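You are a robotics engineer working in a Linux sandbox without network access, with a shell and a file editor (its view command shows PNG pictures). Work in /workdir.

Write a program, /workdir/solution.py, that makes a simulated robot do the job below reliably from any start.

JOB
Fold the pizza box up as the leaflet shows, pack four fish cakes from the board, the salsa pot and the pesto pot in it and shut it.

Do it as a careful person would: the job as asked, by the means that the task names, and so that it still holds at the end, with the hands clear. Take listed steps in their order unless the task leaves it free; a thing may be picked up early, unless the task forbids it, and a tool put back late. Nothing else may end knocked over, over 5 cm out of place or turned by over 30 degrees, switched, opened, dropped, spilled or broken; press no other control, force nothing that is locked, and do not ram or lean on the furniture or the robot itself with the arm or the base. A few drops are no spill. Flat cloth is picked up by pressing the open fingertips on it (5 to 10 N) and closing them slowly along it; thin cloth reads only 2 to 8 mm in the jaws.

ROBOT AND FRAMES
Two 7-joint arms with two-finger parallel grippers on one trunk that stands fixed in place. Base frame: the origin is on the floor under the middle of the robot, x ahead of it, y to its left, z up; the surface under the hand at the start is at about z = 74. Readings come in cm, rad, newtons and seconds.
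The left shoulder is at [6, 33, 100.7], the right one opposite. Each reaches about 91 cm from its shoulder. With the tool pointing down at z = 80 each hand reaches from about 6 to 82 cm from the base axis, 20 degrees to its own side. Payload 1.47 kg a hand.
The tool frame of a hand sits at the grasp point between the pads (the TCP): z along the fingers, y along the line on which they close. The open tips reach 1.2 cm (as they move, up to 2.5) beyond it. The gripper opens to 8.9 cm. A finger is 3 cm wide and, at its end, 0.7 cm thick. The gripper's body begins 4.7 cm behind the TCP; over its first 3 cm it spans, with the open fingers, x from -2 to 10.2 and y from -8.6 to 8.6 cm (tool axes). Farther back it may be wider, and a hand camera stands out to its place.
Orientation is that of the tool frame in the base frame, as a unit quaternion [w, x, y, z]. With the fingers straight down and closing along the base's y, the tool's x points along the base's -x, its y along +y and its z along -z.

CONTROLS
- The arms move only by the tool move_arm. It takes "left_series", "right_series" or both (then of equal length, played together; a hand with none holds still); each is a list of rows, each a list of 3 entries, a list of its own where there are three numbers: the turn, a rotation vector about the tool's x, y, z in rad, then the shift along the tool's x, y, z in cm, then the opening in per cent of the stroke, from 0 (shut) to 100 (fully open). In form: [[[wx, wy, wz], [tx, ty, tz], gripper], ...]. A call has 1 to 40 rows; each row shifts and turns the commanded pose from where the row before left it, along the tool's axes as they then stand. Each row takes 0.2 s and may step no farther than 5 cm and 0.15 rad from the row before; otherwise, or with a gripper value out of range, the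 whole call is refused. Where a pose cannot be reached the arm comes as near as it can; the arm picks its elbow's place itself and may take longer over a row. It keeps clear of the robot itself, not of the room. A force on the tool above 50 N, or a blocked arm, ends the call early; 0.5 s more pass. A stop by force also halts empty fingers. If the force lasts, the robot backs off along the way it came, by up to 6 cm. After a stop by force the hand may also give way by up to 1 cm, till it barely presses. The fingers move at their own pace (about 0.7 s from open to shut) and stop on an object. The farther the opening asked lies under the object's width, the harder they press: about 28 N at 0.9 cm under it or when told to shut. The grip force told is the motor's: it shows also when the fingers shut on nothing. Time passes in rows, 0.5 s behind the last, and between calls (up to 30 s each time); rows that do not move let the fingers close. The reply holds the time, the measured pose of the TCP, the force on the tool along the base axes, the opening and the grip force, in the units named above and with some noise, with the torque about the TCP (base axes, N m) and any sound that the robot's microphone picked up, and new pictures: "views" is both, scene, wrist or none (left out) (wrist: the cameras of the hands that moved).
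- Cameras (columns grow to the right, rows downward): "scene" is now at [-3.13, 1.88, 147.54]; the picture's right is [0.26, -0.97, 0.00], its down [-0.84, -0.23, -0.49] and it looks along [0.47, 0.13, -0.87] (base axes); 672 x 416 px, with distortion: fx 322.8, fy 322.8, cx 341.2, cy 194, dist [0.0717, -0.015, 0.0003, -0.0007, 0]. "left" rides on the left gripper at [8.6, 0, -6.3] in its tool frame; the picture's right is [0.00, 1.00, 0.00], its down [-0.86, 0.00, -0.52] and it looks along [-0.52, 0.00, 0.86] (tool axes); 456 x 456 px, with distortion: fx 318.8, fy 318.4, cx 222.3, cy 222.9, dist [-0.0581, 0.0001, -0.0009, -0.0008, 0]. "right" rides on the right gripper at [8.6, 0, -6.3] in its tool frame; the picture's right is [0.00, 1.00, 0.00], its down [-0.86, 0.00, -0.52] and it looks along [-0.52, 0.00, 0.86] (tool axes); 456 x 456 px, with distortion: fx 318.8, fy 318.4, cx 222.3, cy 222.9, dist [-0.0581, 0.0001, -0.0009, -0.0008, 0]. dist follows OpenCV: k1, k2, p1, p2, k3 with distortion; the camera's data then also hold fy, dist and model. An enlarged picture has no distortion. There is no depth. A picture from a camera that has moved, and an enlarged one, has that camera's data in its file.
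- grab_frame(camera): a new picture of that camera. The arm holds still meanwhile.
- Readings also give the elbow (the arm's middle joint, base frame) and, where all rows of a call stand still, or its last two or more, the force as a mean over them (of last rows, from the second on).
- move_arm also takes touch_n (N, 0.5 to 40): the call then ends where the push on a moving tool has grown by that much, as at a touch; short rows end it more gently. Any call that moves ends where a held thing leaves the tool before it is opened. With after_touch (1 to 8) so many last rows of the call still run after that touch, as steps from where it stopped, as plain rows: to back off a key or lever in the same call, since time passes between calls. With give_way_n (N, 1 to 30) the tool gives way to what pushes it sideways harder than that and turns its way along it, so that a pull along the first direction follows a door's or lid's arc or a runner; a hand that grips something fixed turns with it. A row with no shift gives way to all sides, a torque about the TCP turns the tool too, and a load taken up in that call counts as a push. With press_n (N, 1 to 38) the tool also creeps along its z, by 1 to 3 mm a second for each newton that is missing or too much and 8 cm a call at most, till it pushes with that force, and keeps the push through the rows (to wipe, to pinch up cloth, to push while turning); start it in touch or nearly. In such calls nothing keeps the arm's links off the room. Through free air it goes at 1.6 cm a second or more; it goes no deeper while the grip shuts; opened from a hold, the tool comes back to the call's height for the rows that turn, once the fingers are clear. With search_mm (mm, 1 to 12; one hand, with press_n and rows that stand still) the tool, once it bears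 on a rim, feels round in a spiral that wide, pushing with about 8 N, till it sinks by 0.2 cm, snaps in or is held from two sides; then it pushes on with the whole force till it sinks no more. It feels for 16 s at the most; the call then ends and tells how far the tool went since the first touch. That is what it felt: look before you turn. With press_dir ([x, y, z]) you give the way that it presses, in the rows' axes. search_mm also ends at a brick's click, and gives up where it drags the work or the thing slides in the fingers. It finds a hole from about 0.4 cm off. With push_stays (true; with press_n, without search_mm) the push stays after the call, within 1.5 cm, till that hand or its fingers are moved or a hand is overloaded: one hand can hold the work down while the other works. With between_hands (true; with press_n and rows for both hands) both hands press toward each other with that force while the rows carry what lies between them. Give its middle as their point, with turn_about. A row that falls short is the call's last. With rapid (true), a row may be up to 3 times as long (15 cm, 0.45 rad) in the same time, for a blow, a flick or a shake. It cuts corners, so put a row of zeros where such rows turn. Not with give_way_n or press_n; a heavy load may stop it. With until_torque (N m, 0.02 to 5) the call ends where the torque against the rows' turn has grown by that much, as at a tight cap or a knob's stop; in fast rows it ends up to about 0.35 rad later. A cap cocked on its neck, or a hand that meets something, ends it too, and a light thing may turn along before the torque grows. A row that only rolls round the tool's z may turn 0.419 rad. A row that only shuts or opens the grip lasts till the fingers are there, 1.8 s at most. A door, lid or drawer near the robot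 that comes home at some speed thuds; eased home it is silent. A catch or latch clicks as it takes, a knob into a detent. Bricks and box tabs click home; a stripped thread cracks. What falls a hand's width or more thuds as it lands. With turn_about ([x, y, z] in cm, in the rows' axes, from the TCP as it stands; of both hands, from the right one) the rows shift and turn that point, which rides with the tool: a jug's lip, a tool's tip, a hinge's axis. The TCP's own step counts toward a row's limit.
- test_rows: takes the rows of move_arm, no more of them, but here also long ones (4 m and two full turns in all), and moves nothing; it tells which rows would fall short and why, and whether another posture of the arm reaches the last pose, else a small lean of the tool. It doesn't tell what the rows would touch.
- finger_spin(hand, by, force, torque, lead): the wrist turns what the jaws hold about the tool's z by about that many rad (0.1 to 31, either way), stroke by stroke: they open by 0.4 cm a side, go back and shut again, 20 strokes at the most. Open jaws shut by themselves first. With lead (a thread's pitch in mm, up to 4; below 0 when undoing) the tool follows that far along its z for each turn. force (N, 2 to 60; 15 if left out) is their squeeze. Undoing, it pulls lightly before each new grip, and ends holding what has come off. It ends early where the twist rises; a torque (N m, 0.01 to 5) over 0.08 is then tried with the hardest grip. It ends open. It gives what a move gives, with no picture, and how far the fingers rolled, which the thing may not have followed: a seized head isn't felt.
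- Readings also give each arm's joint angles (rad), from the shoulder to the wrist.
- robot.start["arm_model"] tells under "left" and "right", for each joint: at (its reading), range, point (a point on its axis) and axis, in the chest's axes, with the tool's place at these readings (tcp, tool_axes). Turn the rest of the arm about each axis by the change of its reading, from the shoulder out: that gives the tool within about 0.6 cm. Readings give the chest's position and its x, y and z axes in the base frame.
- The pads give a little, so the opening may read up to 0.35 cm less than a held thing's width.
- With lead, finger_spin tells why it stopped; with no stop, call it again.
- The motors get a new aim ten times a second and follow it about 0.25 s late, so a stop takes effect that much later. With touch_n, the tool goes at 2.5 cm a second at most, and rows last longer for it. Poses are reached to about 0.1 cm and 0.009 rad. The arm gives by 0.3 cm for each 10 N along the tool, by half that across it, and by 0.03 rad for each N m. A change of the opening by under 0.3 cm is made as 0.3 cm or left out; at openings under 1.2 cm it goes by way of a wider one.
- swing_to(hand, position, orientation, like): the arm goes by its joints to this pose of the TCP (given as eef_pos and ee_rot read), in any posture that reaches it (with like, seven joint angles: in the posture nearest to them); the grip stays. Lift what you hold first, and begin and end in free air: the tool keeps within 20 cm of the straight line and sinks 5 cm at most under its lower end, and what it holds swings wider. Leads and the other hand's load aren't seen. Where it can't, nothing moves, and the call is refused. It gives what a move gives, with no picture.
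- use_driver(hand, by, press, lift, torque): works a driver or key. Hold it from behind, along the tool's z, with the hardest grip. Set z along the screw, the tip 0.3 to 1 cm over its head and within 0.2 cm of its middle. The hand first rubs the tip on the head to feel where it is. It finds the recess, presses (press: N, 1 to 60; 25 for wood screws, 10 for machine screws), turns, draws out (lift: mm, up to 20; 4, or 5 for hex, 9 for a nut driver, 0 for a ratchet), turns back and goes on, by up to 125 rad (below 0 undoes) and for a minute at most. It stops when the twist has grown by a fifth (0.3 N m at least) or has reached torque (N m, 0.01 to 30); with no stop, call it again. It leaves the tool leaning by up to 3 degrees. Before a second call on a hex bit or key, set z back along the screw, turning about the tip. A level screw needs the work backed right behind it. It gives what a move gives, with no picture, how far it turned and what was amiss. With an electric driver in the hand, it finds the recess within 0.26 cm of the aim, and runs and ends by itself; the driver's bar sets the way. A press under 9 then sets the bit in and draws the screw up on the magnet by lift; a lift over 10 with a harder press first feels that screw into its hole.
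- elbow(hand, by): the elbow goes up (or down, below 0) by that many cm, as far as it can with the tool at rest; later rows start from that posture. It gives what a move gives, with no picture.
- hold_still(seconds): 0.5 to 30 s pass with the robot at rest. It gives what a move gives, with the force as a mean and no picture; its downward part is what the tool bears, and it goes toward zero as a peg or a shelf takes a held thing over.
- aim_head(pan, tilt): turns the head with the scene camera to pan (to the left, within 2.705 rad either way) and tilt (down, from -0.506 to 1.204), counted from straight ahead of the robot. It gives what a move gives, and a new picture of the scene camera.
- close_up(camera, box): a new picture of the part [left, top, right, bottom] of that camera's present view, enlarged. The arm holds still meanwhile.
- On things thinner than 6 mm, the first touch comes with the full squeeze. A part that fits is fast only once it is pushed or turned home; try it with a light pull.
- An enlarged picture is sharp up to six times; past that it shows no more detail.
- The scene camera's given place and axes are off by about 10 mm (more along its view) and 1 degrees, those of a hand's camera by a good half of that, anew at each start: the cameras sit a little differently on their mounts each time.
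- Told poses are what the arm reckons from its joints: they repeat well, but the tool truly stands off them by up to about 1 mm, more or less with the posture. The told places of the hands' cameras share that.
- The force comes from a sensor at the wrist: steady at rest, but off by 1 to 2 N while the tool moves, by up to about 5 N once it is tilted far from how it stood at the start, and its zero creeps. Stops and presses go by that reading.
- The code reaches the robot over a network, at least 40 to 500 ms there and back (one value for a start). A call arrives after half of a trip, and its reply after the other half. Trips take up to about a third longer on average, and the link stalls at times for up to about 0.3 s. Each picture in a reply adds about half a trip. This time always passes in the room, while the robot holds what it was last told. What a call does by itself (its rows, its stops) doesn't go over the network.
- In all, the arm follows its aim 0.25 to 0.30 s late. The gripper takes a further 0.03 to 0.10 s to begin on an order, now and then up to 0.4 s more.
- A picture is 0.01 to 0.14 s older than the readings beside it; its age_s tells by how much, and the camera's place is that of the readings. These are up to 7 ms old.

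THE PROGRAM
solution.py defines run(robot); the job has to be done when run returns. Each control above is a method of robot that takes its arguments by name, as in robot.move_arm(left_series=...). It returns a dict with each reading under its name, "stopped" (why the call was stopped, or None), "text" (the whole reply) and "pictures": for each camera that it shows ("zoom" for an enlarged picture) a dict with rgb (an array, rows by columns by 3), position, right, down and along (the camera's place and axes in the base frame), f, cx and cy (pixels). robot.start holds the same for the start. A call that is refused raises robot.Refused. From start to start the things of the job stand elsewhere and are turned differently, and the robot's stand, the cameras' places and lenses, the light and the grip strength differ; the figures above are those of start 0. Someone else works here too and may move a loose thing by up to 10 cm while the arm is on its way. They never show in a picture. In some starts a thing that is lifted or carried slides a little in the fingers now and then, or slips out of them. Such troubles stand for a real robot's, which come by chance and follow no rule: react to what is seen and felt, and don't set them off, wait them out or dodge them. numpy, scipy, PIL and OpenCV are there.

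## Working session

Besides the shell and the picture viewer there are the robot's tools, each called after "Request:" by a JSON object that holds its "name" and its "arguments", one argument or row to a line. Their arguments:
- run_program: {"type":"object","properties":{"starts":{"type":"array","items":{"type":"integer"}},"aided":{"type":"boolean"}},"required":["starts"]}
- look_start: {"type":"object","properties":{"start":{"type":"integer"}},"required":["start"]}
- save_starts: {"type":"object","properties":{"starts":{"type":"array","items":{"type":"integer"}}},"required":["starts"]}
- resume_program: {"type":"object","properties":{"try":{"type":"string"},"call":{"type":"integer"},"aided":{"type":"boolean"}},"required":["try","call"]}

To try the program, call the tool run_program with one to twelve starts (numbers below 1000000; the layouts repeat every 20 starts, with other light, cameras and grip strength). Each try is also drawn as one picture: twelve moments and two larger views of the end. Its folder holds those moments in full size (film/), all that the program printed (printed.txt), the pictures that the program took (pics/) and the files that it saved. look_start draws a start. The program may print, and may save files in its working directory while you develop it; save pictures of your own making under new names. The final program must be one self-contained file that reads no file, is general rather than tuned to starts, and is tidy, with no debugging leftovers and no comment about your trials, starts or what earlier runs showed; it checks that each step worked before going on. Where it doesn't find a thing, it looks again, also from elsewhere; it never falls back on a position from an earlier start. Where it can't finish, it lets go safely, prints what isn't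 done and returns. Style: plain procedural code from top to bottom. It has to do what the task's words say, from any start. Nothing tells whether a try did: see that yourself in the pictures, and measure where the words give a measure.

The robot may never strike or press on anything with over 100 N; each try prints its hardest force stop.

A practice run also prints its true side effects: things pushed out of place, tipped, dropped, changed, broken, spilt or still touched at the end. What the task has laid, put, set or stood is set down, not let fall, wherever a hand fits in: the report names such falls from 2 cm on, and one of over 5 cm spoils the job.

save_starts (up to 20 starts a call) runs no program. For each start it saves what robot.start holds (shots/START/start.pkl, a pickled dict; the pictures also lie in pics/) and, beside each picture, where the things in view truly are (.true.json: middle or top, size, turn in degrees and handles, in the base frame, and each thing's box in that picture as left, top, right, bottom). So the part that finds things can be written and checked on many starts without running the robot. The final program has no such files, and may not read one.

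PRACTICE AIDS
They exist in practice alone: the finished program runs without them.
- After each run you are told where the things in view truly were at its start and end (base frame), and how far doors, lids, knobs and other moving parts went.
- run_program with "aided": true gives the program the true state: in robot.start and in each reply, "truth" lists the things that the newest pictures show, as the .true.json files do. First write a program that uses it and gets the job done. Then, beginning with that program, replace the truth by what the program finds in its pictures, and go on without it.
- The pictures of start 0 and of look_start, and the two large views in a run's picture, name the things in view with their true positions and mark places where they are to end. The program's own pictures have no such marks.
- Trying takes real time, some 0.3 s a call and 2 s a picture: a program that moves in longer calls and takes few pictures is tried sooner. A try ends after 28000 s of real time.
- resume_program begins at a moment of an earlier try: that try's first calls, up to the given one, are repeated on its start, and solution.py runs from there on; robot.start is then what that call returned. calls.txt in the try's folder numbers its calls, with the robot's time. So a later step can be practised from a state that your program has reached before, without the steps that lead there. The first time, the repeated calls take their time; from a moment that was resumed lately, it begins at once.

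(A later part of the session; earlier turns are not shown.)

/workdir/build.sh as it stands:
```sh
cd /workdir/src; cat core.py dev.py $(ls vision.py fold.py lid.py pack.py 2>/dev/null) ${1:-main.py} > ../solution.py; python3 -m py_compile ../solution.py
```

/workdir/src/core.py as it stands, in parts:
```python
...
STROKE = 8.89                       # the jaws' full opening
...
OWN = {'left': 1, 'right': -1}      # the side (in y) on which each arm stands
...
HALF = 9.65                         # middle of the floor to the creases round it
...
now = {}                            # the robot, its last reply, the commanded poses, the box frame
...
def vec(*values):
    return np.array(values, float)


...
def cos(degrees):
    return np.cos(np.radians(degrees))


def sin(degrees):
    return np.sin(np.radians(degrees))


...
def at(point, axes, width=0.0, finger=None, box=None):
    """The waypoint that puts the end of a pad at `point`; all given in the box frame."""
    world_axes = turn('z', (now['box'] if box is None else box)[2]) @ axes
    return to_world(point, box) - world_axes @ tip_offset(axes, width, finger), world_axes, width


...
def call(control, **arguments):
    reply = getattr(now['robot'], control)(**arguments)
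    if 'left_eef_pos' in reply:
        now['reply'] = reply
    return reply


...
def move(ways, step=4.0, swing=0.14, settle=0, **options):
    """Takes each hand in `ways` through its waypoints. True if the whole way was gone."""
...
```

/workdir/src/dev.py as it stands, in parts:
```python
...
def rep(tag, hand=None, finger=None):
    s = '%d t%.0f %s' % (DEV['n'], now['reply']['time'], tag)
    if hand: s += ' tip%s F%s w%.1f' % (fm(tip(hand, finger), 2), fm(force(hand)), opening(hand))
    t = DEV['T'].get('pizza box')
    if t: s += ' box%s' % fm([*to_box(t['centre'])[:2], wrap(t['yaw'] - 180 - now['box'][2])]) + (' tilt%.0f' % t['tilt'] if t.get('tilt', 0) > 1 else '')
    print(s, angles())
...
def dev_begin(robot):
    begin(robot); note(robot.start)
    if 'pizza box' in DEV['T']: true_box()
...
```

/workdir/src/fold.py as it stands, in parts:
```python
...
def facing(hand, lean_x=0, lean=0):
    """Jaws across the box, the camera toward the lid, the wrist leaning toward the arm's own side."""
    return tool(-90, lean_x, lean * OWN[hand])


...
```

```bash
cd /workdir && cat src/dev.py && cat src/fold.py && cat src/main.py
```

```text
# ---------------------------------------------------------------- DEV
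LOG = open('log.txt', 'w')
DEV = {'n': 0, 'T': {}}
EDGE = [19,18,29,18,35,23,19,28,22,24,19,24,25,25,29,24,29,30,19,18]
XY0 = [(36.3,-8.8),(47.9,-19.7),(55.9,-12.5),(39.4,-18.3),(50.4,-31),(42.5,-14.2),(39.8,-21),(44.4,-9.7),(42.4,-19),(39.4,-19.6),(38.4,-14.8),(39.9,-17.7),(47.1,-17.2),(44.5,-9.5),(47.9,-25.5),(55.7,-19.2),(47.1,-7.7),(47.4,-23.1),(37.5,-16.4),(38.3,-14.1)]
def fm(v, d=1): return '[' + ' '.join('%.*f' % (d, x) for x in np.ravel(v)) + ']'
def note(r):
    for t in r.get('truth') or []: DEV['T'][t['name'].replace('pizza box ', '')] = t
    if r.get('truth'): DEV['truth'] = r['truth']
def angles():
    return ' '.join('%s=%.0f' % (''.join(w[0] for w in t['name'].split()[2:]), t['now']) for t in sorted(DEV.get('truth', []), key=lambda t: t['name']) if 'now' in t and abs(t['now']) > 1.5)
_call = call
def call(control, **k):
    r = _call(control, **k); DEV['n'] += 1; note(r)
    print('#', DEV['n'], control, {a: b for a, b in k.items() if 'series' not in a}, {a: len(b) for a, b in k.items() if 'series' in a}, file=LOG); print(r['text'], angles(), sep='\n', file=LOG, flush=True)
    for l in r['text'].split('\n'):
        if 'short by' in l or 'sound' in l or ('stopped' in l and 'touch_n' not in k): print('  !', DEV['n'], l[:170])
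    return r
def rep(tag, hand=None, finger=None):
    s = '%d t%.0f %s' % (DEV['n'], now['reply']['time'], tag)
    if hand: s += ' tip%s F%s w%.1f' % (fm(tip(hand, finger), 2), fm(force(hand)), opening(hand))
    t = DEV['T'].get('pizza box')
    if t: s += ' box%s' % fm([*to_box(t['centre'])[:2], wrap(t['yaw'] - 180 - now['box'][2])]) + (' tilt%.0f' % t['tilt'] if t.get('tilt', 0) > 1 else '')
    print(s, angles())
def true_box():
    t = DEV['T']['pizza box']; set_box(*t['centre'][:2], wrap(t['yaw'] - 180))
def true_board():
    t = DEV['T'].get('board') or dict(size=[17, 27], yaw=-127, centre=[63.6, 6.3, 74.6]); a, b = t['size'][0] / 2, t['size'][1] / 2
    return (vec((a, b, 0), (-a, b, 0), (-a, -b, 0), (a, -b, 0)) @ turn('z', t['yaw']).T + vec(*t['centre']))[:, :2]
def true_edge():
    return EDGE[int(np.argmin(np.linalg.norm(np.array(XY0) - now['box'][:2], axis=1)))]
def dev_begin(robot):
    begin(robot); note(robot.start)
    if 'pizza box' in DEV['T']: true_box()
def shot(point, size=16):
    pic = call('grab_frame', camera='scene')['pictures']['scene']
    d = to_world(point) - pic['position']; z = d @ pic['along']
    u = pic['cx'] + pic['f'] * (d @ pic['right']) / z; v = pic['cy'] + pic['f'] * (d @ pic['down']) / z; s = pic['f'] * size / z
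    call('close_up', camera='scene', box=[int(max(0, u - s * 1.6)), int(max(0, v - s)), int(min(672, u + s * 1.6)), int(min(416, v + s))])
def hand_boxes(w):
    d = tip_depth(w); k = 5.3 + 3.3 * w / 8.89; B = []
    for s in (1, -1):
        for (y0, y1, z0, z1) in ((w / 2, w / 2 + .6, d - .9, d), (w / 2, w / 2 + 1.33, d - 4.05, d - .9), (w / 2, (w / 2 + 1.33 + k) / 2, d - 5.2, d - 3.6), (w / 4, k, -7.0, d - 5.2)):
            B.append(((-1.6, min(s * y0, s * y1), z0), (1.6, max(s * y0, s * y1), z1)))
    B += [((-2.2, -5.2, -7.7), (2.2, 5.2, -4.9)), ((-3.7, -5.2, -15), (3.7, 5.2, -7.7)), ((-6, -1.5, -12.5), (-3.3, 1.5, -8)), ((3, -.7, -10), (8, .7, -7)), ((7, -1.7, -9.5), (10.4, 1.7, -5)), ((-4.5, -4.5, -27), (4.5, 4.5, -15))]
    return np.array(B)
_G = np.array([(a, b, c) for a in np.linspace(0, 1, 5) for b in np.linspace(0, 1, 5) for c in np.linspace(0, 1, 5) if {a, b, c} & {0, 1}])
def hand_points(wp):
    B = hand_boxes(wp[2]); return (B[:, None, 0] + _G[None] * (B[:, None, 1] - B[:, None, 0])).reshape(-1, 3) @ wp[1].T + wp[0]
def sdist(P, wp):
    B = hand_boxes(wp[2]); q = ((P - wp[0]) @ wp[1])[:, None]
    e = np.maximum(B[None, :, 0] - q, q - B[None, :, 1]); return np.linalg.norm(np.maximum(e, 0), axis=2) + np.minimum(e.max(2), 0)
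def clear(a, b):
    if np.linalg.norm(a[0] - b[0]) > 35: return 20
    return min(sdist(hand_points(a), b).min(), sdist(hand_points(b), a).min())
_move = move
def move(ways, **k):
    n = max(len(w) for w in ways.values()); worst = 99
    for i in sorted(set(list(range(0, n, max(1, n // 6))) + [n - 1])):
        wp = [ways[h][min(i, len(ways[h]) - 1)] if h in ways else now[h] for h in HANDS]
        worst = min(worst, clear(*wp))
    if worst < 0.8: print('  ! hands %.1f apart in call %d' % (worst, DEV['n'] + 1))
    return _move(ways, **k)

# ---------------------------------------------------------------- folding

OUTLINE = vec((9.3, 20.2), (9.7, 15.3), (14.4, 15.3), (14.5, -14.8), (13.2, -30.5), (7.6, -36.8),
              (-7.6, -36.8), (-13.2, -30.5), (-14.5, -14.8), (-14.4, 15.3), (-9.7, 15.3), (-9.3, 20.2))


def other(hand):
    return 'left' if hand == 'right' else 'right'


def facing(hand, lean_x=0, lean=0):
    """Jaws across the box, the camera toward the lid, the wrist leaning toward the arm's own side."""
    return tool(-90, lean_x, lean * OWN[hand])


def gap_to(polygon, points):
    contour = np.asarray(polygon, np.float32)
    return min(-cv2.pointPolygonTest(contour, (float(p[0]), float(p[1])), True) for p in points)


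def work_place(board, table_edge):
    """Square to the robot, near the table's edge, with room for a finger between the blank and the board."""
    x = max(table_edge + 18, 36)
    rim = np.concatenate([np.linspace(a, b, 12) for a, b in zip(OUTLINE, np.roll(OUTLINE, 1, 0))])
    needed = np.concatenate([rim, [(-3, 25), (0, 25), (3, 25)]])
    y = -14.0
    while gap_to(board, needed + (x, y)) < 2 or gap_to(OUTLINE + (x, y), board) < 2:
        y -= 0.5
    return vec(x, y, 0)


def drag_blank(goal):
    """Slides the flat blank to `goal` under the fingertips of both hands."""
    spots = {'left': vec(0, 6, 0), 'right': vec(2, -28, 0)}
    axes = {hand: facing(hand, lean=18) for hand in HANDS}

    def pose(hand, height, box=None):
        return at(spots[hand] + vec(0, 0, height), axes[hand], 0, box=box)

    travel({hand: pose(hand, 15) for hand in HANDS})
    move({hand: [pose(hand, 2.0)] for hand in HANDS})
    move({hand: [pose(hand, 0.5)] for hand in HANDS}, step=0.6, settle=2)
    bear({hand: (None, None, 15) for hand in HANDS})
    depth = {hand: 0.5 + now[hand][0][2] - pose(hand, 0.5)[0][2] for hand in HANDS}
    start = now['box']
    away = start + np.append(turn('z', start[2])[:2, 1] * -1.5, 0)
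    count = int(max(np.linalg.norm((goal - away)[:2]) / 1.2, abs(goal[2] - away[2]) / 3)) + 1
    stations = [start, away] + [away + (goal - away) * (i + 1) / count for i in range(count)]
    move({hand: [pose(hand, depth[hand], box) for box in stations] for hand in HANDS}, settle=2)
    set_box(*goal)
    rep('dragged', 'left'); rep('dragged', 'right')
    move({hand: [pose(hand, 8)] for hand in HANDS})


def hold_floor(hand, x, y, lean_x, newtons):
    """Holds the box down with shut fingers on its floor until that hand is moved again."""
    axes = facing(hand, lean_x, 18)
    move({hand: [at((x, y, 9), axes), at((x, y, 1.25), axes)]})
    toward = turn('z', -now['box'][2])[:2, :2] @ (SHOULDER[hand] - now[hand][0][:2])
    move({hand: [shifted(hand, (0, 0, -0.45)), shifted(hand, (*(toward / np.linalg.norm(toward) * 0.012 * newtons), -0.45 - 0.035 * newtons))]}, step=0.5, settle=2)
    bear({hand: (0, 0, newtons)}, within=4)


def fold_side(side):
    """Folds the far (+1) or the near (-1) side wall well past upright, so that it springs back to nearly so."""
    hand = 'right' if side > 0 else 'left'
    out = vec(side, 0, 0)

    def pose(x, z, tilt, width=STROKE):
        return at((side * x, 1.5 * OWN[hand], z), facing(hand, side * tilt, 0), width, out)

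    def arc(angle, radius, width, inward=0.0):
        return pose(hinge + radius * cos(angle) + 0.15 * sin(angle) - inward, radius * sin(angle), np.interp(angle, (6, 35), (3, 12)), width)

    hinge = HALF
    travel({hand: pose(hinge + WALL + 1.2, 9, 3), other(hand): at((-4 * side, -1.5 * OWN[hand], 9), facing(other(hand), -12 * side, 18))})
    hold_floor(other(hand), -4 * side, -1.5 * OWN[hand], -12 * side, 28)
    rep('held', other(hand))
    for attempt in range(5):
        edge = hinge + WALL
        move({hand: [pose(edge + 1.0, 4, 3), pose(edge + 1.0, 0.6, 3), pose(edge + 1.0, 0.2, 3), pose(edge + 1.0, -0.2, 3), pose(edge + 0.4, -0.25, 3), pose(edge - 0.1, -0.3, 3), pose(edge - 0.6, -0.35, 3)]}, settle=2)
        rep('seat', hand, out)
        bear({hand: (14 * side, None, 4)}, within=3.5, give=(0.085, 0, 0.035))
        rep('edge', hand, out)
        move({hand: [shifted(hand, (0, 0, 0.55 + 0.035 * (force(hand)[2] - 4)))]}, step=0.3, settle=2)
        rep('off', hand, out)
        bear({hand: (14 * side, None, None)}, within=2, give=(0.085, 0, 0), tries=2)
        rep('off', hand, out)
        hinge = side * tip(hand, out)[0] - WALL
        push = side * (turn('z', -now['box'][2]) @ (measured(hand)[0] - now[hand][0]))[0]
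        way = [arc(a, WALL, STROKE, push) for a in (7, 10, 14, 18, 23, 28, 34)]
        way += [arc(a, r, w, push * k) for a, r, w, k in ((41, 4.6, 8, 0.9), (49, 4.3, 7, 0.7), (58, 4.0, 6, 0.6), (68, 3.7, 5, 0.5), (79, 3.5, 4, 0.4), (90, 3.5, 3, 0.3))]
        move({hand: way}, settle=2)
        rep('90', hand, out)
        if side * force(hand)[0] > 2:
            break
        move({hand: [pose(hinge + WALL + 1, 4.5, 3)]})
    else:
        raise Trouble('a side wall would not come up')
    move({hand: [arc(a, r, 2.5, 0.25) for a, r in ((105, 3.6), (120, 3.8), (133, 3.9), (143, 3.9), (150, 3.9))]}, settle=2)
    rep('over', hand, out)
    move({hand: [arc(a, 3.8, w) for a, w in ((130, 3), (110, 4), (90, 5), (60, 7))] + [pose(hinge + 3, 9, 3, 7)]})
    rep('free', hand, out)


def fold_ear(hand, side, end, shut):
    """Sweeps an ear (end +1: front, -1: back) inward with one finger and squeezes it toward its side wall."""
    axes = facing(hand)

    def pose(x, y, z, width):
        return at((side * x, end * y, z), axes, width, (-side, 0, 0))

    travel({hand: pose(13.6, 13, 9, 0)})
    move({hand: [pose(13.6, 13, 2.2, 0), pose(10, 13, 2.2, 1), pose(7.6, 12.3, 2.2, 4), pose(7.2, 10.8, 2.2, 5), pose(7.2, 8.5, 2.2, 5),
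                 pose(7.6, 7.2, 2.2, 4.4)]}, step=1.6)
    rep('ear in', hand, (-side, 0, 0))
    move({hand: [pose(9.85 - w, 7.2, 2.2, w) for w in (2.6, shut)]}, settle=3)
    rep('ear shut', hand, (-side, 0, 0))
    move({hand: [pose(7.6, 7.2, 2.4, 4.4), pose(7.2, 8.5, 3.2, 5), pose(7.2, 10, 5, 5), pose(7.2, 11, 9, 5)]})
    rep('ear free', hand, (-side, 0, 0))


def fold_front():
    hand, out = 'left', vec(0, 1, 0)
    length = 10.25

    def pose(y, z, tilt, width, finger):
        return at((0, y, z), tool(0, 0, tilt), width, finger)

    def arc(angle, radius, width, inward=0.0):
        return pose(hinge + radius * cos(angle) + 0.15 * sin(angle) - inward, radius * sin(angle), np.interp(angle, (3, 20), (3, 12)), width, out)

    hinge = HALF
    travel({hand: pose(hinge + length + 1.2, 9, 3, STROKE, out)})
    for attempt in range(5):
        edge = hinge + length
        move({hand: [pose(edge + y, z, 3, STROKE, out) for y, z in ((1, 4), (1, 0.6), (1, 0.2), (1, -0.2), (0.4, -0.25), (-0.1, -0.3), (-0.7, -0.35))]}, settle=2)
        rep('seat', hand, out)
        bear({hand: (None, 12, 4)})
        rep('edge', hand, out)
        hinge = tip(hand, out)[1] - length
        push = (turn('z', -now['box'][2]) @ (measured(hand)[0] - now[hand][0]))[1]
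        way = [arc(a, length, STROKE, push) for a in (1, 3, 6, 9, 13, 17, 22, 28)]
        way += [arc(a, r, w, push * k) for a, r, w, k in ((35, 10.1, 8, 0.8), (43, 9.7, 7, 0.6), (52, 9.2, 6, 0.4), (62, 8.8, 5, 0.3), (72, 8.5, 5, 0.2))]
        move({hand: way}, settle=2)
        rep('72', hand, out)
        lifted = force(hand)[1] > 1.2
        move({hand: [arc(50, 9, 7), arc(30, 11.5, 7)]})
        rep('rest', hand, out)
        if lifted:
            break
    else:
        raise Trouble('the front wall would not come up')
    move({hand: [arc(45, 17, 7), pose(hinge + 11.5, 12, 0, 0, -out), pose(hinge + 11.5, 4.5, 0, 0, -out)]})
    for y, z, w in ((9.5, 4.6, 0), (7.5, 5.8, 0), (5, 7.2, 0), (2.8, 8, 1), (0.8, 8.4, 2), (-0.6, 8.3, 4), (-2.1, 7.6, 5.5), (-3.2, 6.6, 6.5), (-3.6, 5.4, 7), (-3.8, 4.0, 6.5), (-3.6, 3.0, 4.4), (-2.8, 2.0, 3.2), (-1.8, 1.5, 2.1), (-0.9, 1.4, 1.1), (-0.35, 1.4, 0)):
        move({hand: [pose(hinge + y, z, 0, w, -out)]}, step=1, settle=2)
        rep('roll', hand, -out)
    move({hand: [pose(hinge - 2.5, 1.4, 0, 4, -out)] * 3 + [pose(hinge - 2.5, 10, 0, 4, -out)]})
    rep('free', hand, -out)

def run(robot):
    dev_begin(robot)
    goal = work_place(true_board(), true_edge())
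    print('from', fm(now['box']), 'to', fm(goal))
    drag_blank(goal)
    true_box()
    fold_side(1)
    move({'left': [shifted('left', (0, 0, 10))]})
    true_box()
    fold_side(-1)
    move({'right': [shifted('right', (0, 0, 8))]})
    true_box(); rep('SIDES')
    hold_floor('right', 0, -3, 0, 25)
    true_box()
    fold_ear('left', -1, 1, 1.7)
    fold_ear('left', 1, 1, 1.7)
    true_box(); rep('EARS')
    fold_front()
```

View /workdir/pics/leaf.png

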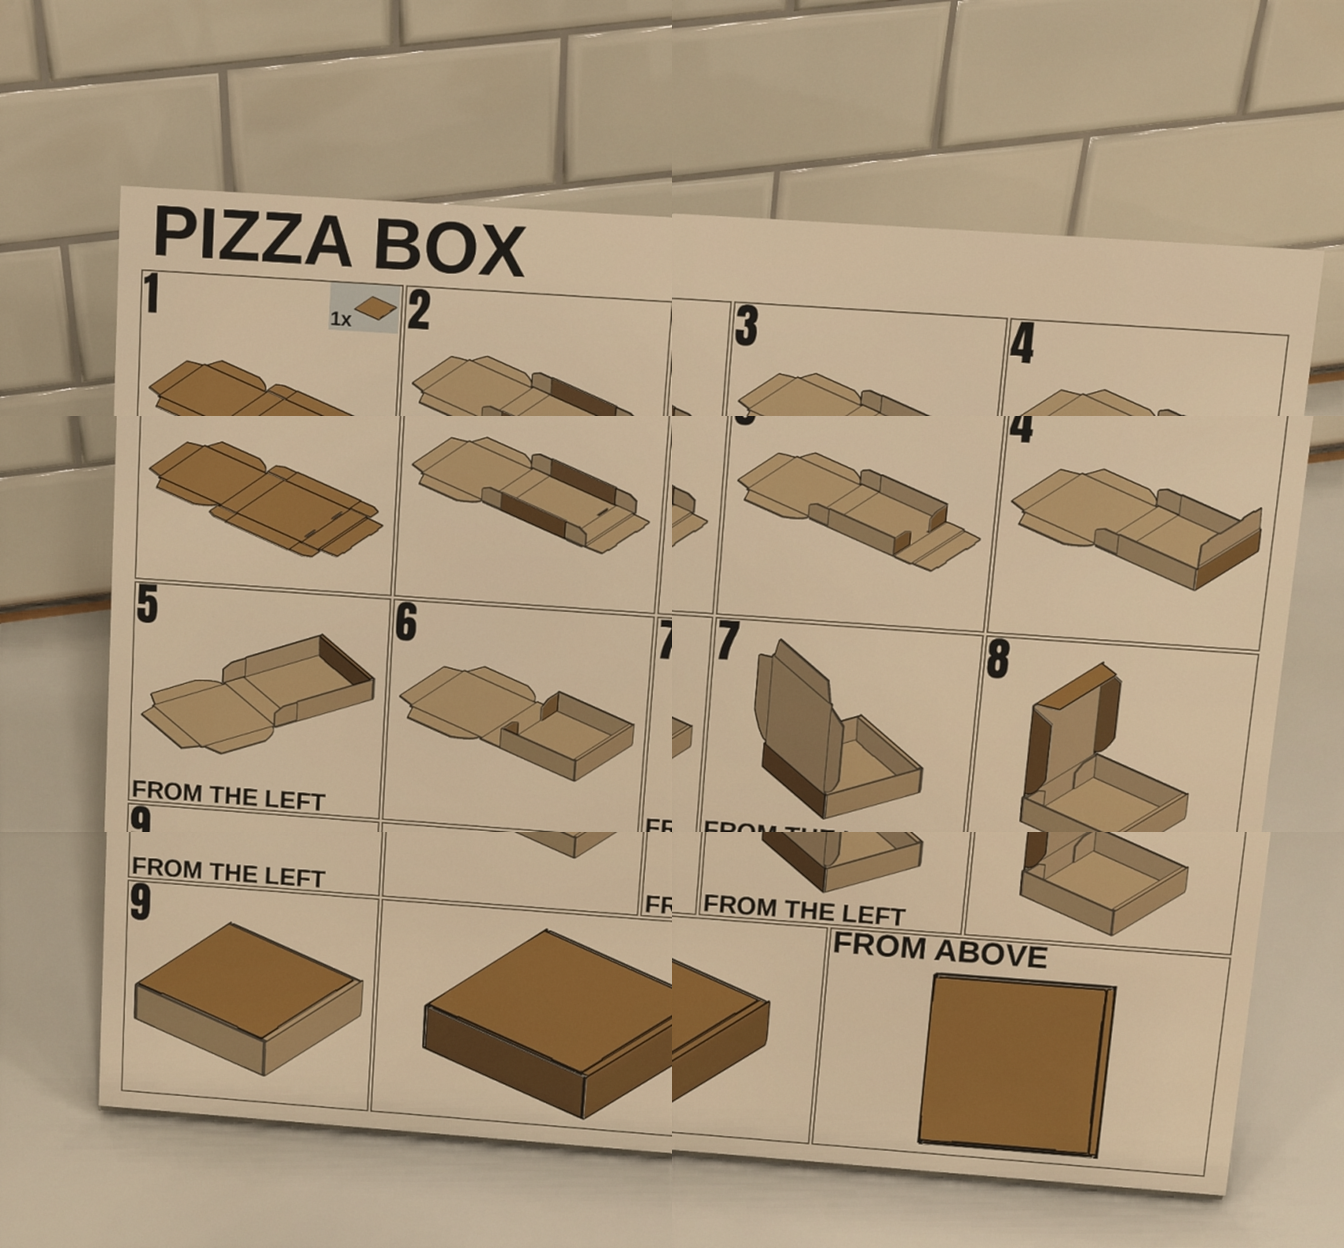

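```bash
cd /workdir && ls runs runs/022_start0 runs/022_start0/film; cat runs/022_start0/printed.txt | tail -70; cat src/x1.py; ls src
```

```text
runs:
002_start1
003_start3
004_start3
005_start3
006_start16
007_start16
008_start16
009_start16
010_start16
011_start16
012_start16
013_start16
014_start16
015_start16
016_start16
017_start16
018_start0
018_start14
019_start0
019_start14
020_start0
020_start14
020_start4
021_start0
021_start14
021_start4
022_start0
023_start0

runs/022_start0:
calls.txt
film
film.png
log.txt
pics
printed.txt
solution.py

runs/022_start0/film:
00_0s.png
01_14s.png
02_35s.png
03_45s.png
04_56s.png
05_70s.png
06_89s.png
07_100s.png
08_115s.png
09_131s.png
10_154s.png
11_167s.png
from [36.3 -8.8 2.0] to [37.0 -14.5 0.0]
5 t14 dragged tip[0.18 6.08 0.74] F[-1.5 5.4 12.2] w0.0 box[0.2 0.5 0.0] 
5 t14 dragged tip[2.14 -27.92 0.68] F[0.8 3.3 10.9] w0.0 box[0.2 0.5 0.0] 
12 t25 held tip[-4.04 1.40 0.74] F[-0.8 1.1 25.8] w0.0 box[0.0 0.0 0.0] 
13 t28 seat tip[14.43 -1.53 0.05] F[7.1 0.1 2.0] w8.9 box[0.0 0.0 0.0] 
14 t29 edge tip[14.13 -1.69 0.01] F[12.2 -1.7 1.8] w8.9 box[-0.3 0.0 0.0] 
15 t30 off tip[14.06 -1.72 0.38] F[12.6 -1.5 -0.7] w8.9 box[-0.3 -0.1 0.0] ls=4
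15 t30 off tip[14.06 -1.72 0.38] F[12.6 -1.5 -0.7] w8.9 box[-0.3 -0.1 0.0] ls=4
16 t35 90 tip[9.06 -1.55 3.54] F[0.2 -0.2 0.0] w3.0 box[-0.3 -0.1 0.0] ls=8
18 t38 seat tip[13.97 -1.58 0.02] F[8.1 0.1 1.4] w8.9 box[-0.3 -0.1 0.0] ls=8
19 t40 edge tip[13.96 -1.61 0.10] F[14.3 -0.8 1.3] w8.9 box[-0.3 -0.1 -1.0] ls=9
20 t41 off tip[13.84 -1.66 0.55] F[13.1 -0.7 1.3] w8.9 box[-0.4 -0.1 -1.0] ls=15
20 t41 off tip[13.84 -1.66 0.55] F[13.1 -0.7 1.3] w8.9 box[-0.4 -0.1 -1.0] ls=15
21 t45 90 tip[9.22 -1.59 3.68] F[5.0 -1.2 1.7] w3.0 box[-0.4 -0.1 -1.0] ls=92
22 t47 over tip[6.21 -1.54 2.56] F[7.2 -3.3 10.7] w2.6 box[-0.4 -0.1 -1.0] lbe=-14 lfe=-14 ls=142
23 t49 free tip[11.90 -1.46 8.99] F[-0.3 -0.1 -0.2] w7.0 box[-0.4 -0.1 -1.0] ls=73
28 t56 held tip[3.98 -1.56 0.69] F[-2.4 0.7 25.9] w0.0 box[0.0 0.0 0.0] ls=73
29 t59 seat tip[-14.44 1.27 0.05] F[-7.7 1.2 9.2] w8.9 box[0.0 0.0 0.0] ls=73
31 t62 edge tip[-14.26 1.29 0.05] F[-12.9 1.1 6.1] w8.9 box[0.2 0.0 0.0] ls=73
32 t64 off tip[-13.95 1.45 0.38] F[-8.2 -0.9 -1.1] w8.9 box[0.4 0.0 0.0] ls=73 rs=4
34 t66 off tip[-13.50 1.66 0.28] F[-12.5 1.3 -0.4] w8.9 box[0.8 0.0 -1.0] ls=73 rs=3
35 t70 90 tip[-8.54 1.48 3.40] F[-0.1 0.0 -0.1] w3.0 box[1.1 -0.1 -2.0] ls=73 rs=7
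37 t74 seat tip[-13.31 1.25 0.05] F[-5.9 1.1 9.1] w8.9 box[1.1 -0.1 -2.0] ls=73 rs=7
39 t76 edge tip[-13.25 1.26 0.01] F[-13.5 -0.2 5.8] w8.9 box[1.1 -0.1 -2.0] ls=73 rs=7
40 t78 off tip[-13.13 1.36 0.40] F[-11.5 -0.7 0.9] w8.9 box[1.1 0.0 -2.0] ls=73 rs=11
41 t79 off tip[-13.11 1.37 0.38] F[-14.8 0.4 1.8] w8.9 box[1.2 0.0 -2.0] ls=73 rs=11
42 t84 90 tip[-8.55 1.30 3.39] F[-5.6 -1.4 0.4] w3.1 box[1.2 0.0 -2.0] ls=73 rs=90
43 t86 over tip[-5.63 1.28 2.27] F[-13.4 4.3 11.2] w2.7 box[1.2 0.0 -2.0] ls=73 rbe=-18 rfe=-18 rs=143
44 t88 free tip[-11.26 1.42 8.94] F[-0.0 0.1 -0.4] w7.0 box[1.2 0.0 -2.0] ls=73 rbe=-5 rfe=-5 rs=73
45 t89 SIDES box[0.0 0.0 0.0] ls=73 rbe=-5 rfe=-5 rs=73
  ! hands 0.2 apart in call 46
50 t99 ear in tip[-7.60 7.16 2.14] F[0.2 0.2 -0.2] w4.4 box[0.0 0.0 0.0] ls=73 rbe=-5 rfe=146 rs=71
51 t100 ear shut tip[-8.12 7.15 2.14] F[-0.5 0.5 1.0] w1.7 box[0.0 0.0 0.0] ls=73 rbe=-5 rfe=159 rs=89
52 t102 ear free tip[-7.18 11.01 8.98] F[-0.0 0.2 -0.2] w5.0 box[0.0 0.0 0.0] ls=73 rbe=-5 rfe=84 rs=68
54 t108 ear in tip[7.67 7.20 2.08] F[-1.0 0.1 0.3] w4.4 box[0.0 0.0 0.0] lfe=146 ls=71 rbe=-5 rs=68
55 t110 ear shut tip[8.31 7.24 2.11] F[0.7 0.7 0.9] w1.6 box[0.1 0.0 0.0] lfe=161 ls=89 rbe=-5 rs=68
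56 t112 ear free tip[7.21 10.99 8.89] F[-0.3 -0.2 -0.6] w5.0 box[0.1 0.0 0.0] lfe=88 ls=69 rbe=-5 rs=68
56 t112 EARS box[0.0 0.0 0.0] lfe=88 ls=69 rbe=-5 rs=68
58 t118 seat tip[0.22 19.64 0.03] F[-1.4 9.3 11.2] w8.9 box[0.0 0.0 0.0] lfe=88 ls=69 rfe=84 rs=68
60 t121 edge tip[0.21 19.61 0.03] F[1.0 10.8 4.3] w8.9 box[0.0 -0.1 0.0] lfe=88 ls=69 rfe=84 rs=68
61 t124 72 tip[0.02 11.95 7.98] F[-0.2 0.2 -0.0] w5.0 box[-0.1 -0.1 0.0] lfe=88 ls=69 rfe=84 rs=68 wt=6
62 t126 rest tip[-0.00 19.40 5.67] F[-0.2 0.4 -0.2] w7.1 box[-0.1 -0.1 0.0] lfe=88 ls=69 rfe=84 rs=68 wt=6
63 t128 seat tip[0.15 19.52 0.04] F[-3.1 13.2 13.3] w8.9 box[0.0 -0.1 0.0] lfe=88 ls=69 rfe=84 rs=68 wt=6
65 t131 edge tip[0.16 19.50 0.05] F[-0.0 10.7 5.0] w8.9 box[0.0 -0.1 0.0] lfe=88 ls=69 rfe=84 rs=68 wt=6
66 t135 72 tip[0.13 12.00 8.08] F[-0.6 3.0 2.6] w5.0 box[0.0 -0.1 0.0] fw=51 iw=16 lfe=88 ls=69 rfe=84 rs=68 wt=33
67 t136 rest tip[0.01 19.21 5.66] F[0.1 -0.3 -0.4] w7.1 box[0.0 -0.1 0.0] fw=22 iw=5 lfe=88 ls=69 rfe=84 rs=68 wt=14
69 t140 roll tip[0.03 18.72 4.58] F[-0.2 3.3 1.7] w0.0 box[0.0 -0.1 0.0] fw=24 iw=8 lfe=88 ls=69 rfe=84 rs=68 wt=20
70 t141 roll tip[-0.01 16.67 5.72] F[0.1 2.0 0.9] w0.0 box[0.0 -0.1 0.0] fw=39 iw=9 lfe=88 ls=69 rfe=84 rs=68 wt=22
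71 t143 roll tip[0.02 14.15 7.10] F[-0.6 1.9 -0.1] w0.0 box[0.0 -0.1 0.0] fw=54 iw=10 lfe=88 ls=69 rfe=84 rs=68 wt=24
72 t144 roll tip[0.04 11.96 7.93] F[-0.3 1.8 -0.2] w1.0 box[0.0 -0.1 0.0] fw=69 iw=10 lfe=88 ls=69 rfe=84 rs=68 wt=24
73 t146 roll tip[0.01 10.04 8.33] F[-0.1 1.8 -0.4] w1.9 box[0.0 -0.1 0.0] fw=82 iw=9 lfe=88 ls=69 rfe=86 rs=68 wt=23
74 t147 roll tip[-0.02 8.64 8.24] F[-0.1 2.0 0.2] w3.9 box[0.0 -0.1 0.0] fw=91 iw=9 lfe=97 ls=69 rfe=97 rs=68 wt=23
75 t149 roll tip[0.02 6.98 7.65] F[-0.9 1.7 2.5] w5.5 box[0.0 -0.1 0.0] fw=97 iw=12 lfe=110 ls=69 rfe=110 rs=68 wt=28
76 t150 roll tip[0.09 5.77 6.84] F[-0.7 0.5 4.7] w6.5 box[0.0 -0.1 0.0] fw=98 iw=15 lfe=116 ls=68 rfe=116 rs=68 wt=34
77 t152 roll tip[0.14 5.15 5.83] F[-0.4 -0.8 6.4] w7.2 box[0.0 -0.1 0.0] fw=99 iw=16 lfe=123 ls=69 rfe=123 rs=69 wt=41
78 t154 roll tip[0.08 5.09 4.26] F[0.3 -0.3 5.3] w6.8 box[0.0 -0.1 0.0] fw=97 iw=13 lfe=116 ls=70 rfe=116 rs=71 wt=40
79 t156 roll tip[0.13 5.23 3.32] F[0.1 1.6 6.0] w4.8 box[0.0 -0.1 0.0] fw=98 iw=15 lfe=119 ls=72 rfe=119 rs=72 wt=43
80 t157 roll tip[0.19 5.70 2.92] F[-2.9 3.8 16.0] w4.3 box[0.0 -0.1 0.0] fw=97 iw=17 lfe=121 ls=71 rfe=121 rs=71 wt=45
81 t159 roll tip[0.21 5.93 2.83] F[-4.7 3.0 21.8] w4.2 box[0.0 -0.1 0.0] fw=94 iw=18 lfe=118 ls=71 rfe=118 rs=72 wt=49
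82 t160 roll tip[0.22 6.23 2.55] F[-4.1 1.0 18.3] w4.2 box[0.0 -0.1 0.0] fw=89 iw=20 lfe=116 ls=72 rfe=116 rs=72 wt=55
83 t166 roll tip[0.23 6.26 2.50] F[-3.4 0.8 16.8] w4.2 box[0.0 -0.1 0.0] fw=88 iw=20 lfe=116 ls=72 rfe=116 rs=73 wt=56
  ! 84 stopped in row 2 (left hand): the held thing left the tool; the commanded pose is now the measured one
84 t167 free tip[0.22 5.82 2.23] F[-0.3 1.1 3.6] w4.5 box[0.0 -0.2 0.0] fw=92 iw=18 lfe=120 ls=75 rfe=120 rs=75 wt=57
def run(robot):
    dev_begin(robot)
    call('grab_frame', camera='left')
    rep('x','left',(0,-1,0))
    for t in DEV['truth']:
        if 'wall' in t['name'] or 'ear' in t['name']: print(t['name'], fm(to_box(t['centre']),2), fm(to_box(t['pivot']),2), t['now'])
    shot((0,9,3),10)
core.py
dev.py
fold.py
main.py
x1.py
```

```bash
cd /workdir && cat > src/x2.py <<'EOF'
def run(robot):
    dev_begin(robot)
    hand='right'; side=1; out=vec(1,0,0); hinge=HALF
    now[hand]=(now[hand][0],now[hand][1],3.0)
    def pose(x, z, tilt, width=STROKE):
        return at((side * x, 1.5 * OWN[hand], z), facing(hand, side * tilt, 0), width, out)
    def arc(angle, radius, width, inward=0.0):
        return pose(hinge + radius * cos(angle) + 0.15 * sin(angle) - inward, radius * sin(angle), 12, width)
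    rep('start',hand,out)
    move({hand: [arc(a, r, 2.5, 0.25) for a, r in ((105, 3.6), (120, 3.8), (133, 3.9))]}, settle=2)
    def free():
        move({hand: [arc(a, 3.8, w) for a, w in ((130, 3), (110, 4), (90, 5), (60, 7))]}); rep('free',hand,out)
    def back():
        move({hand: [arc(a, 3.8, w) for a, w in ((70,6),(90, 4),(110, 2),(130, 1))]})
    free()
    back(); move({hand:[arc(133,3.9,1,.25)]},settle=2); rep('133',hand,out); call('hold_still',seconds=8); rep('133',hand,out); free()
    back()
    for a in (145,155,165,175):
        move({hand:[arc(a,3.8,0,0.1)]},step=0.5,settle=2); rep(str(a),hand,out)
    free()
    back()
    for z in (1.2,0.6,0.1,-0.3):
        move({hand:[pose(hinge-3.8,z,12,0)]},step=0.5,settle=2); rep(str(z),hand,out)
    free()
EOF
sh build.sh x2.py
```

```text
(no output)
```

Request:
{"name": "resume_program", "arguments": {
  "try": "runs/022_start0",
  "call": 21,
  "aided": true
}}

```text
start 0: the program ran to its end; ended at 79 s after 18 calls; force stops 1, the hardest at 51 N; side effects: cake box is still touched; picture: runs/024_start0/film.png
truly, at the start (base frame, cm): pizza box middle [36.3, -8.8, 74.1], turned -178.0 degrees; fish cake middle [44.7, 29.6, 76.2], turned 169.0 degrees; pizza box inside top [36.3, -9.0, 74.3], turned -178.0 degrees; fish cake middle [34.0, 35.1, 76.2], turned 19.0 degrees; fish cake middle [36.8, 26.9, 76.2], turned 119.0 degrees; fish cake middle [41.9, 37.8, 76.2], turned 69.0 degrees; salsa pot middle [39.7, 18.4, 76.5], turned -161.0 degrees; pesto pot middle [47.6, 21.1, 76.5], turned -141.0 degrees; pizza box left front ear middle [47.8, 3.9, 74.1], turned to -0.0 degrees (shut 90.0, open 0.0); pizza box left side middle [48.3, -8.4, 74.1], turned to 0.0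 degrees (shut 90.0, open 0.0); pizza box front wall middle [35.8, 3.2, 74.1], turned to -0.0 degrees (shut 90.0, open 0.0); pizza box wall top middle [35.7, 6.0, 74.1], turned to -0.0 degrees (shut 90.0, open 0.0); pizza box inner wall middle [35.6, 8.7, 74.1], turned to 0.0 degrees (shut 90.0, open 0.0); pizza box left back ear middle [48.8, -20.4, 74.1], turned to 0.0 degrees (shut 90.0, open 0.0); pizza box back wall middle [36.8, -20.9, 74.1], turned to -0.0 degrees (shut 90.0, open 0.0); board middle [40.8, 28.1, 74.6], turned -161.0 degrees
truly, at the end (base frame, cm): pizza box middle [36.9, -14.3, 74.1], turned 179.0 degrees; fish cake middle [44.7, 29.6, 76.2], turned 169.0 degrees; pizza box inside top [36.9, -14.4, 74.3], turned 179.0 degrees; fish cake middle [34.0, 35.1, 76.2], turned 19.0 degrees; fish cake middle [36.8, 26.9, 76.2], turned 119.0 degrees; fish cake middle [41.9, 37.8, 76.2], turned 69.0 degrees; salsa pot middle [39.7, 18.4, 76.5], turned -161.0 degrees; pesto pot middle [47.6, 21.1, 76.5], turned -141.0 degrees; pizza box left side middle [46.4, -14.4, 76.6], turned to 93.3 degrees (shut 90.0, open 0.0); pizza box right side middle [24.9, -14.1, 74.2], turned to 0.1 degrees (shut 90.0, open 0.0); pizza box left back ear middle [48.1, -25.8, 76.6], turned to -40.1 degrees (shut 90.0, open 0.0); pizza box front wall middle [37.1, -2.2, 74.2], turned to 0.0 degrees (shut 90.0, open 0.0); pizza box right front ear middle [25.0, -1.9, 74.2], turned to 0.0 degrees (shut 90.0, open 0.0); pizza box wall top middle [37.1, 0.6, 74.2], turned to 0.0 degrees (shut 90.0, open 0.0); pizza box left front ear middle [48.5, -2.8, 76.7], turned to -40.1 degrees (shut 90.0, open 0.0); pizza box back wall middle [36.8, -26.3, 74.2], turned to 0.0 degrees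 (shut 90.0, open 0.0)
truly, parts that move: pizza box left front ear turns from 90 (shut) to 0 (open) degrees: -0 at the start, -78.7 to -0 on the way, -40.1 at the end; pizza box left side turns from 90 (shut) to 0 (open) degrees: 0 at the start, 0 to 161.1 on the way, 93.3 at the end; pizza box front wall turns from 90 (shut) to 0 (open) degrees: -0 at the start, -0 to -0 on the way, 0 at the end; pizza box wall top turns from 90 (shut) to 0 (open) degrees: -0 at the start, -0 to -0 on the way, 0 at the end; pizza box inner wall turns from 90 (shut) to 0 (open) degrees: 0 at the start, 0 to 0 on the way, 0 at the end; pizza box left back ear turns from 90 (shut) to 0 (open) degrees: 0 at the start, -78.7 to 0 on the way, -40.1 at the end; pizza box back wall turns from 90 (shut) to 0 (open) degrees: -0 at the start, -0 to -0 on the way, 0 at the end; pizza box lid turns from 90 (shut) to 0 (open) degrees: 0 at the start, 0 to 0 on the way, 0 at the end
0 t45 start tip[9.63 -1.32 3.69] F[5.0 -1.1 1.7] w3.0 box[0.0 0.0 0.0] ls=92
2 t48 free tip[11.29 -1.41 3.04] F[0.1 -0.3 0.0] w7.0 box[0.0 0.0 0.0] ls=70
4 t51 133 tip[6.94 -1.45 2.93] F[5.4 -0.1 1.5] w1.1 box[0.0 0.0 0.0] lfe=-2 ls=135
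5 t60 133 tip[6.93 -1.46 2.92] F[5.4 -0.2 1.5] w1.1 box[0.0 0.0 0.0] lbe=-2 lfe=-2 ls=135
6 t61 free tip[11.29 -1.46 3.06] F[-0.1 -0.1 0.4] w7.1 box[0.0 0.0 0.0] ls=80
8 t64 145 tip[6.87 -1.47 2.80] F[-2.2 -4.1 18.9] w0.9 box[0.0 0.0 0.0] lbe=-4 lfe=-4 ls=137
9 t66 155 tip[6.80 -1.46 2.66] F[-4.1 -6.3 28.5] w0.9 box[0.0 0.0 0.0] lbe=-9 lfe=-9 ls=139
10 t67 165 tip[6.58 -1.44 2.45] F[-6.6 -7.9 38.2] w0.9 box[0.0 0.0 0.0] lbe=-18 lfe=-18 ls=143
11 t69 175 tip[6.73 -1.42 1.48] F[-7.0 -8.7 41.6] w1.5 box[0.1 0.0 0.0] lbe=-54 lfe=-54 ls=155
12 t70 free tip[11.32 -1.40 3.03] F[-0.2 -0.0 -0.2] w7.0 box[0.1 0.0 0.0] lbe=-32 lfe=-32 ls=87
14 t74 1.2 tip[6.56 -1.43 2.05] F[-0.8 -3.4 22.7] w1.0 box[0.1 0.0 0.0] lbe=-42 lfe=-42 ls=149
15 t75 0.6 tip[6.25 -1.42 1.46] F[-5.8 -5.0 27.4] w1.0 box[0.1 0.0 0.0] lbe=-74 lfe=-74 ls=160
16 t76 0.1 tip[6.25 -1.43 1.35] F[-9.6 -6.1 37.5] w1.0 box[0.1 0.0 0.0] lbe=-79 lfe=-79 ls=161
  ! 17 stopped in row 3 (right hand): the force on the tool passed its limit at 51 N (the readings are from after the stop); the commanded pose is now the measured one
17 t78 -0.3 tip[5.92 -1.33 1.83] F[-13.7 -7.7 47.4] w0.1 box[0.2 0.0 1.0] lbe=-73 lfe=-73 ls=159
18 t79 free tip[11.68 -1.56 2.87] F[-0.4 -0.2 0.6] w7.0 box[0.1 -0.1 0.0] lbe=-40 lfe=-40 ls=93
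```

```bash
cd /workdir && cat > src/x2.py <<'EOF'
def run(robot):
    dev_begin(robot)
    hand='right'; side=1; out=vec(1,0,0); hinge=HALF-0.4
    now[hand]=(now[hand][0],now[hand][1],3.0)
    now['box'][0]+=0.4
    def pose(x, z, tilt, width=STROKE):
        return at((side * x, 1.5 * OWN[hand], z), facing(hand, side * tilt, 0), width, out)
    def arc(angle, radius, width, inward=0.0):
        return pose(hinge + radius * cos(angle) + 0.15 * sin(angle) - inward, radius * sin(angle), 12, width)
    def free():
        move({hand: [arc(a, 3.8, w) for a, w in ((130, 3), (110, 4), (90, 5), (60, 7))]},settle=3); rep('free',hand,out)
    def back():
        move({hand: [arc(a, 3.8, w) for a, w in ((70,6),(90, 4),(110, 3),(125, 2.5),(137,2.5))]},settle=2)
    import time
    for s in (2,4,8,16,30,30):
        back(); rep('in',hand,out); call('hold_still',seconds=s); rep('held %d'%s,hand,out); free()
    call('hold_still',seconds=20); rep('later')
EOF
sh build.sh x2.py
```

```text
(no output)
```

Request:
{"name": "resume_program", "arguments": {
  "try": "runs/022_start0",
  "call": 21,
  "aided": true
}}

```text
start 0: the program ran to its end; ended at 185 s after 19 calls; force stops 0; side effects: cake box is still touched; picture: runs/025_start0/film.png
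truly, at the start (base frame, cm): pizza box middle [36.3, -8.8, 74.1], turned -178.0 degrees; fish cake middle [44.7, 29.6, 76.2], turned 169.0 degrees; pizza box inside top [36.3, -9.0, 74.3], turned -178.0 degrees; fish cake middle [34.0, 35.1, 76.2], turned 19.0 degrees; fish cake middle [36.8, 26.9, 76.2], turned 119.0 degrees; fish cake middle [41.9, 37.8, 76.2], turned 69.0 degrees; salsa pot middle [39.7, 18.4, 76.5], turned -161.0 degrees; pesto pot middle [47.6, 21.1, 76.5], turned -141.0 degrees; pizza box left front ear middle [47.8, 3.9, 74.1], turned to -0.0 degrees (shut 90.0, open 0.0); pizza box left side middle [48.3, -8.4, 74.1], turned to 0.0 degrees (shut 90.0, open 0.0); pizza box front wall middle [35.8, 3.2, 74.1], turned to -0.0 degrees (shut 90.0, open 0.0); pizza box wall top middle [35.7, 6.0, 74.1], turned to -0.0 degrees (shut 90.0, open 0.0); pizza box inner wall middle [35.6, 8.7, 74.1], turned to 0.0 degrees (shut 90.0, open 0.0); pizza box left back ear middle [48.8, -20.4, 74.1], turned to 0.0 degrees (shut 90.0, open 0.0); pizza box back wall middle [36.8, -20.9, 74.1], turned to -0.0 degrees (shut 90.0, open 0.0); board middle [40.8, 28.1, 74.6], turned -161.0 degrees
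truly, at the end (base frame, cm): pizza box middle [36.9, -14.3, 74.1], turned 179.0 degrees; fish cake middle [44.7, 29.6, 76.2], turned 169.0 degrees; pizza box inside top [36.9, -14.4, 74.3], turned 179.0 degrees; fish cake middle [34.0, 35.1, 76.2], turned 19.0 degrees; fish cake middle [36.8, 26.9, 76.2], turned 119.0 degrees; fish cake middle [41.9, 37.8, 76.2], turned 69.0 degrees; salsa pot middle [39.7, 18.4, 76.5], turned -161.0 degrees; pizza box left side middle [46.9, -14.4, 76.5], turned to 81.0 degrees (shut 90.0, open 0.0); pizza box right side middle [24.8, -14.1, 74.2], turned to 0.1 degrees (shut 90.0, open 0.0); pizza box front wall middle [37.0, -2.2, 74.2], turned to 0.0 degrees (shut 90.0, open 0.0); pizza box left back ear middle [46.8, -26.4, 76.5], turned to -1.1 degrees (shut 90.0, open 0.0); pizza box right front ear middle [25.0, -1.9, 74.2], turned to -0.0 degrees (shut 90.0, open 0.0); pizza box wall top middle [37.1, 0.6, 74.2], turned to -0.0 degrees (shut 90.0, open 0.0); pizza box left front ear middle [47.1, -2.2, 76.5], turned to -1.1 degrees (shut 90.0, open 0.0); pizza box back wall middle [36.7, -26.3, 74.1], turned to 0.0 degrees (shut 90.0, open 0.0); pizza box inner wall middle [37.1, 3.2, 74.2], turned to -0.0 degrees (shut 90.0, open 0.0)
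truly, parts that move: pizza box left front ear turns from 90 (shut) to 0 (open) degrees: -0 at the start, -3.3 to -0 on the way, -1.1 at the end; pizza box left side turns from 90 (shut) to 0 (open) degrees: 0 at the start, 0 to 136.1 on the way, 81 at the end; pizza box front wall turns from 90 (shut) to 0 (open) degrees: -0 at the start, -0 to -0 on the way, 0 at the end; pizza box wall top turns from 90 (shut) to 0 (open) degrees: -0 at the start, -0 to -0 on the way, -0 at the end; pizza box inner wall turns from 90 (shut) to 0 (open) degrees: 0 at the start, 0 to 0 on the way, -0 at the end; pizza box left back ear turns from 90 (shut) to 0 (open) degrees: 0 at the start, -3.3 to 0 on the way, -1.1 at the end; pizza box back wall turns from 90 (shut) to 0 (open) degrees: -0 at the start, -0 to -0 on the way, 0 at the end; pizza box right side turns from 90 (shut) to 0 (open) degrees: 0.1 at the start, 0.1 to 0.1 on the way, 0.1 at the end
1 t47 in tip[6.66 -1.47 2.76] F[5.2 -0.8 4.3] w2.6 box[-0.4 -0.0 0.0] lbe=-2 lfe=-2 ls=136
2 t50 held 2 tip[6.63 -1.47 2.73] F[5.0 -0.7 4.2] w2.6 box[-0.4 -0.0 0.0] lbe=-3 lfe=-3 ls=136
3 t52 free tip[10.84 -1.40 3.04] F[0.1 -0.2 0.0] w7.0 box[-0.4 -0.0 0.0] ls=77
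4 t54 in tip[6.65 -1.46 2.76] F[5.1 -0.5 2.8] w2.6 box[-0.4 -0.0 0.0] lbe=-2 lfe=-2 ls=135
5 t59 held 4 tip[6.64 -1.46 2.76] F[5.4 -0.3 2.5] w2.6 box[-0.4 -0.0 0.0] lbe=-2 lfe=-2 ls=136
6 t61 free tip[10.95 -1.43 3.05] F[0.0 -0.2 0.2] w7.1 box[-0.4 -0.0 0.0] ls=80
7 t63 in tip[6.64 -1.51 2.74] F[5.1 -0.9 3.5] w2.6 box[-0.4 -0.0 0.0] lbe=-3 lfe=-3 ls=136
8 t72 held 8 tip[6.62 -1.53 2.73] F[5.4 -0.8 3.3] w2.6 box[-0.4 -0.0 0.0] lbe=-3 lfe=-3 ls=136
9 t74 free tip[10.93 -1.46 3.05] F[0.0 -0.3 0.1] w7.1 box[-0.4 -0.0 0.0] ls=81
10 t76 in tip[6.66 -1.46 2.72] F[6.4 0.3 2.2] w2.6 box[-0.4 -0.0 0.0] lbe=-2 lfe=-2 ls=136
11 t92 held 16 tip[6.63 -1.48 2.72] F[6.4 0.0 2.1] w2.6 box[-0.4 -0.0 0.0] lbe=-3 lfe=-3 ls=136
12 t95 free tip[10.93 -1.43 3.04] F[0.0 -0.4 -0.0] w7.1 box[-0.4 -0.0 0.0] ls=81
13 t97 in tip[6.64 -1.50 2.75] F[4.4 -0.3 3.4] w2.6 box[-0.4 -0.0 0.0] lbe=-2 lfe=-2 ls=136
14 t127 held 30 tip[6.64 -1.50 2.74] F[4.4 -1.0 3.4] w2.6 box[-0.4 -0.0 0.0] lbe=-3 lfe=-3 ls=136
15 t129 free tip[11.01 -1.40 3.05] F[0.0 -0.4 -0.1] w7.1 box[-0.4 -0.0 0.0] ls=81
16 t132 in tip[6.64 -1.50 2.74] F[5.1 -1.2 3.0] w2.6 box[-0.4 -0.1 0.0] lbe=-2 lfe=-2 ls=136
17 t162 held 30 tip[6.63 -1.50 2.73] F[5.0 -1.4 3.2] w2.6 box[-0.4 -0.1 0.0] lbe=-3 lfe=-3 ls=136
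18 t164 free tip[10.99 -1.43 3.04] F[-0.5 -0.2 0.1] w7.1 box[-0.4 -0.1 0.0] ls=81
19 t185 later box[-0.3 -0.1 0.0] ls=81
```

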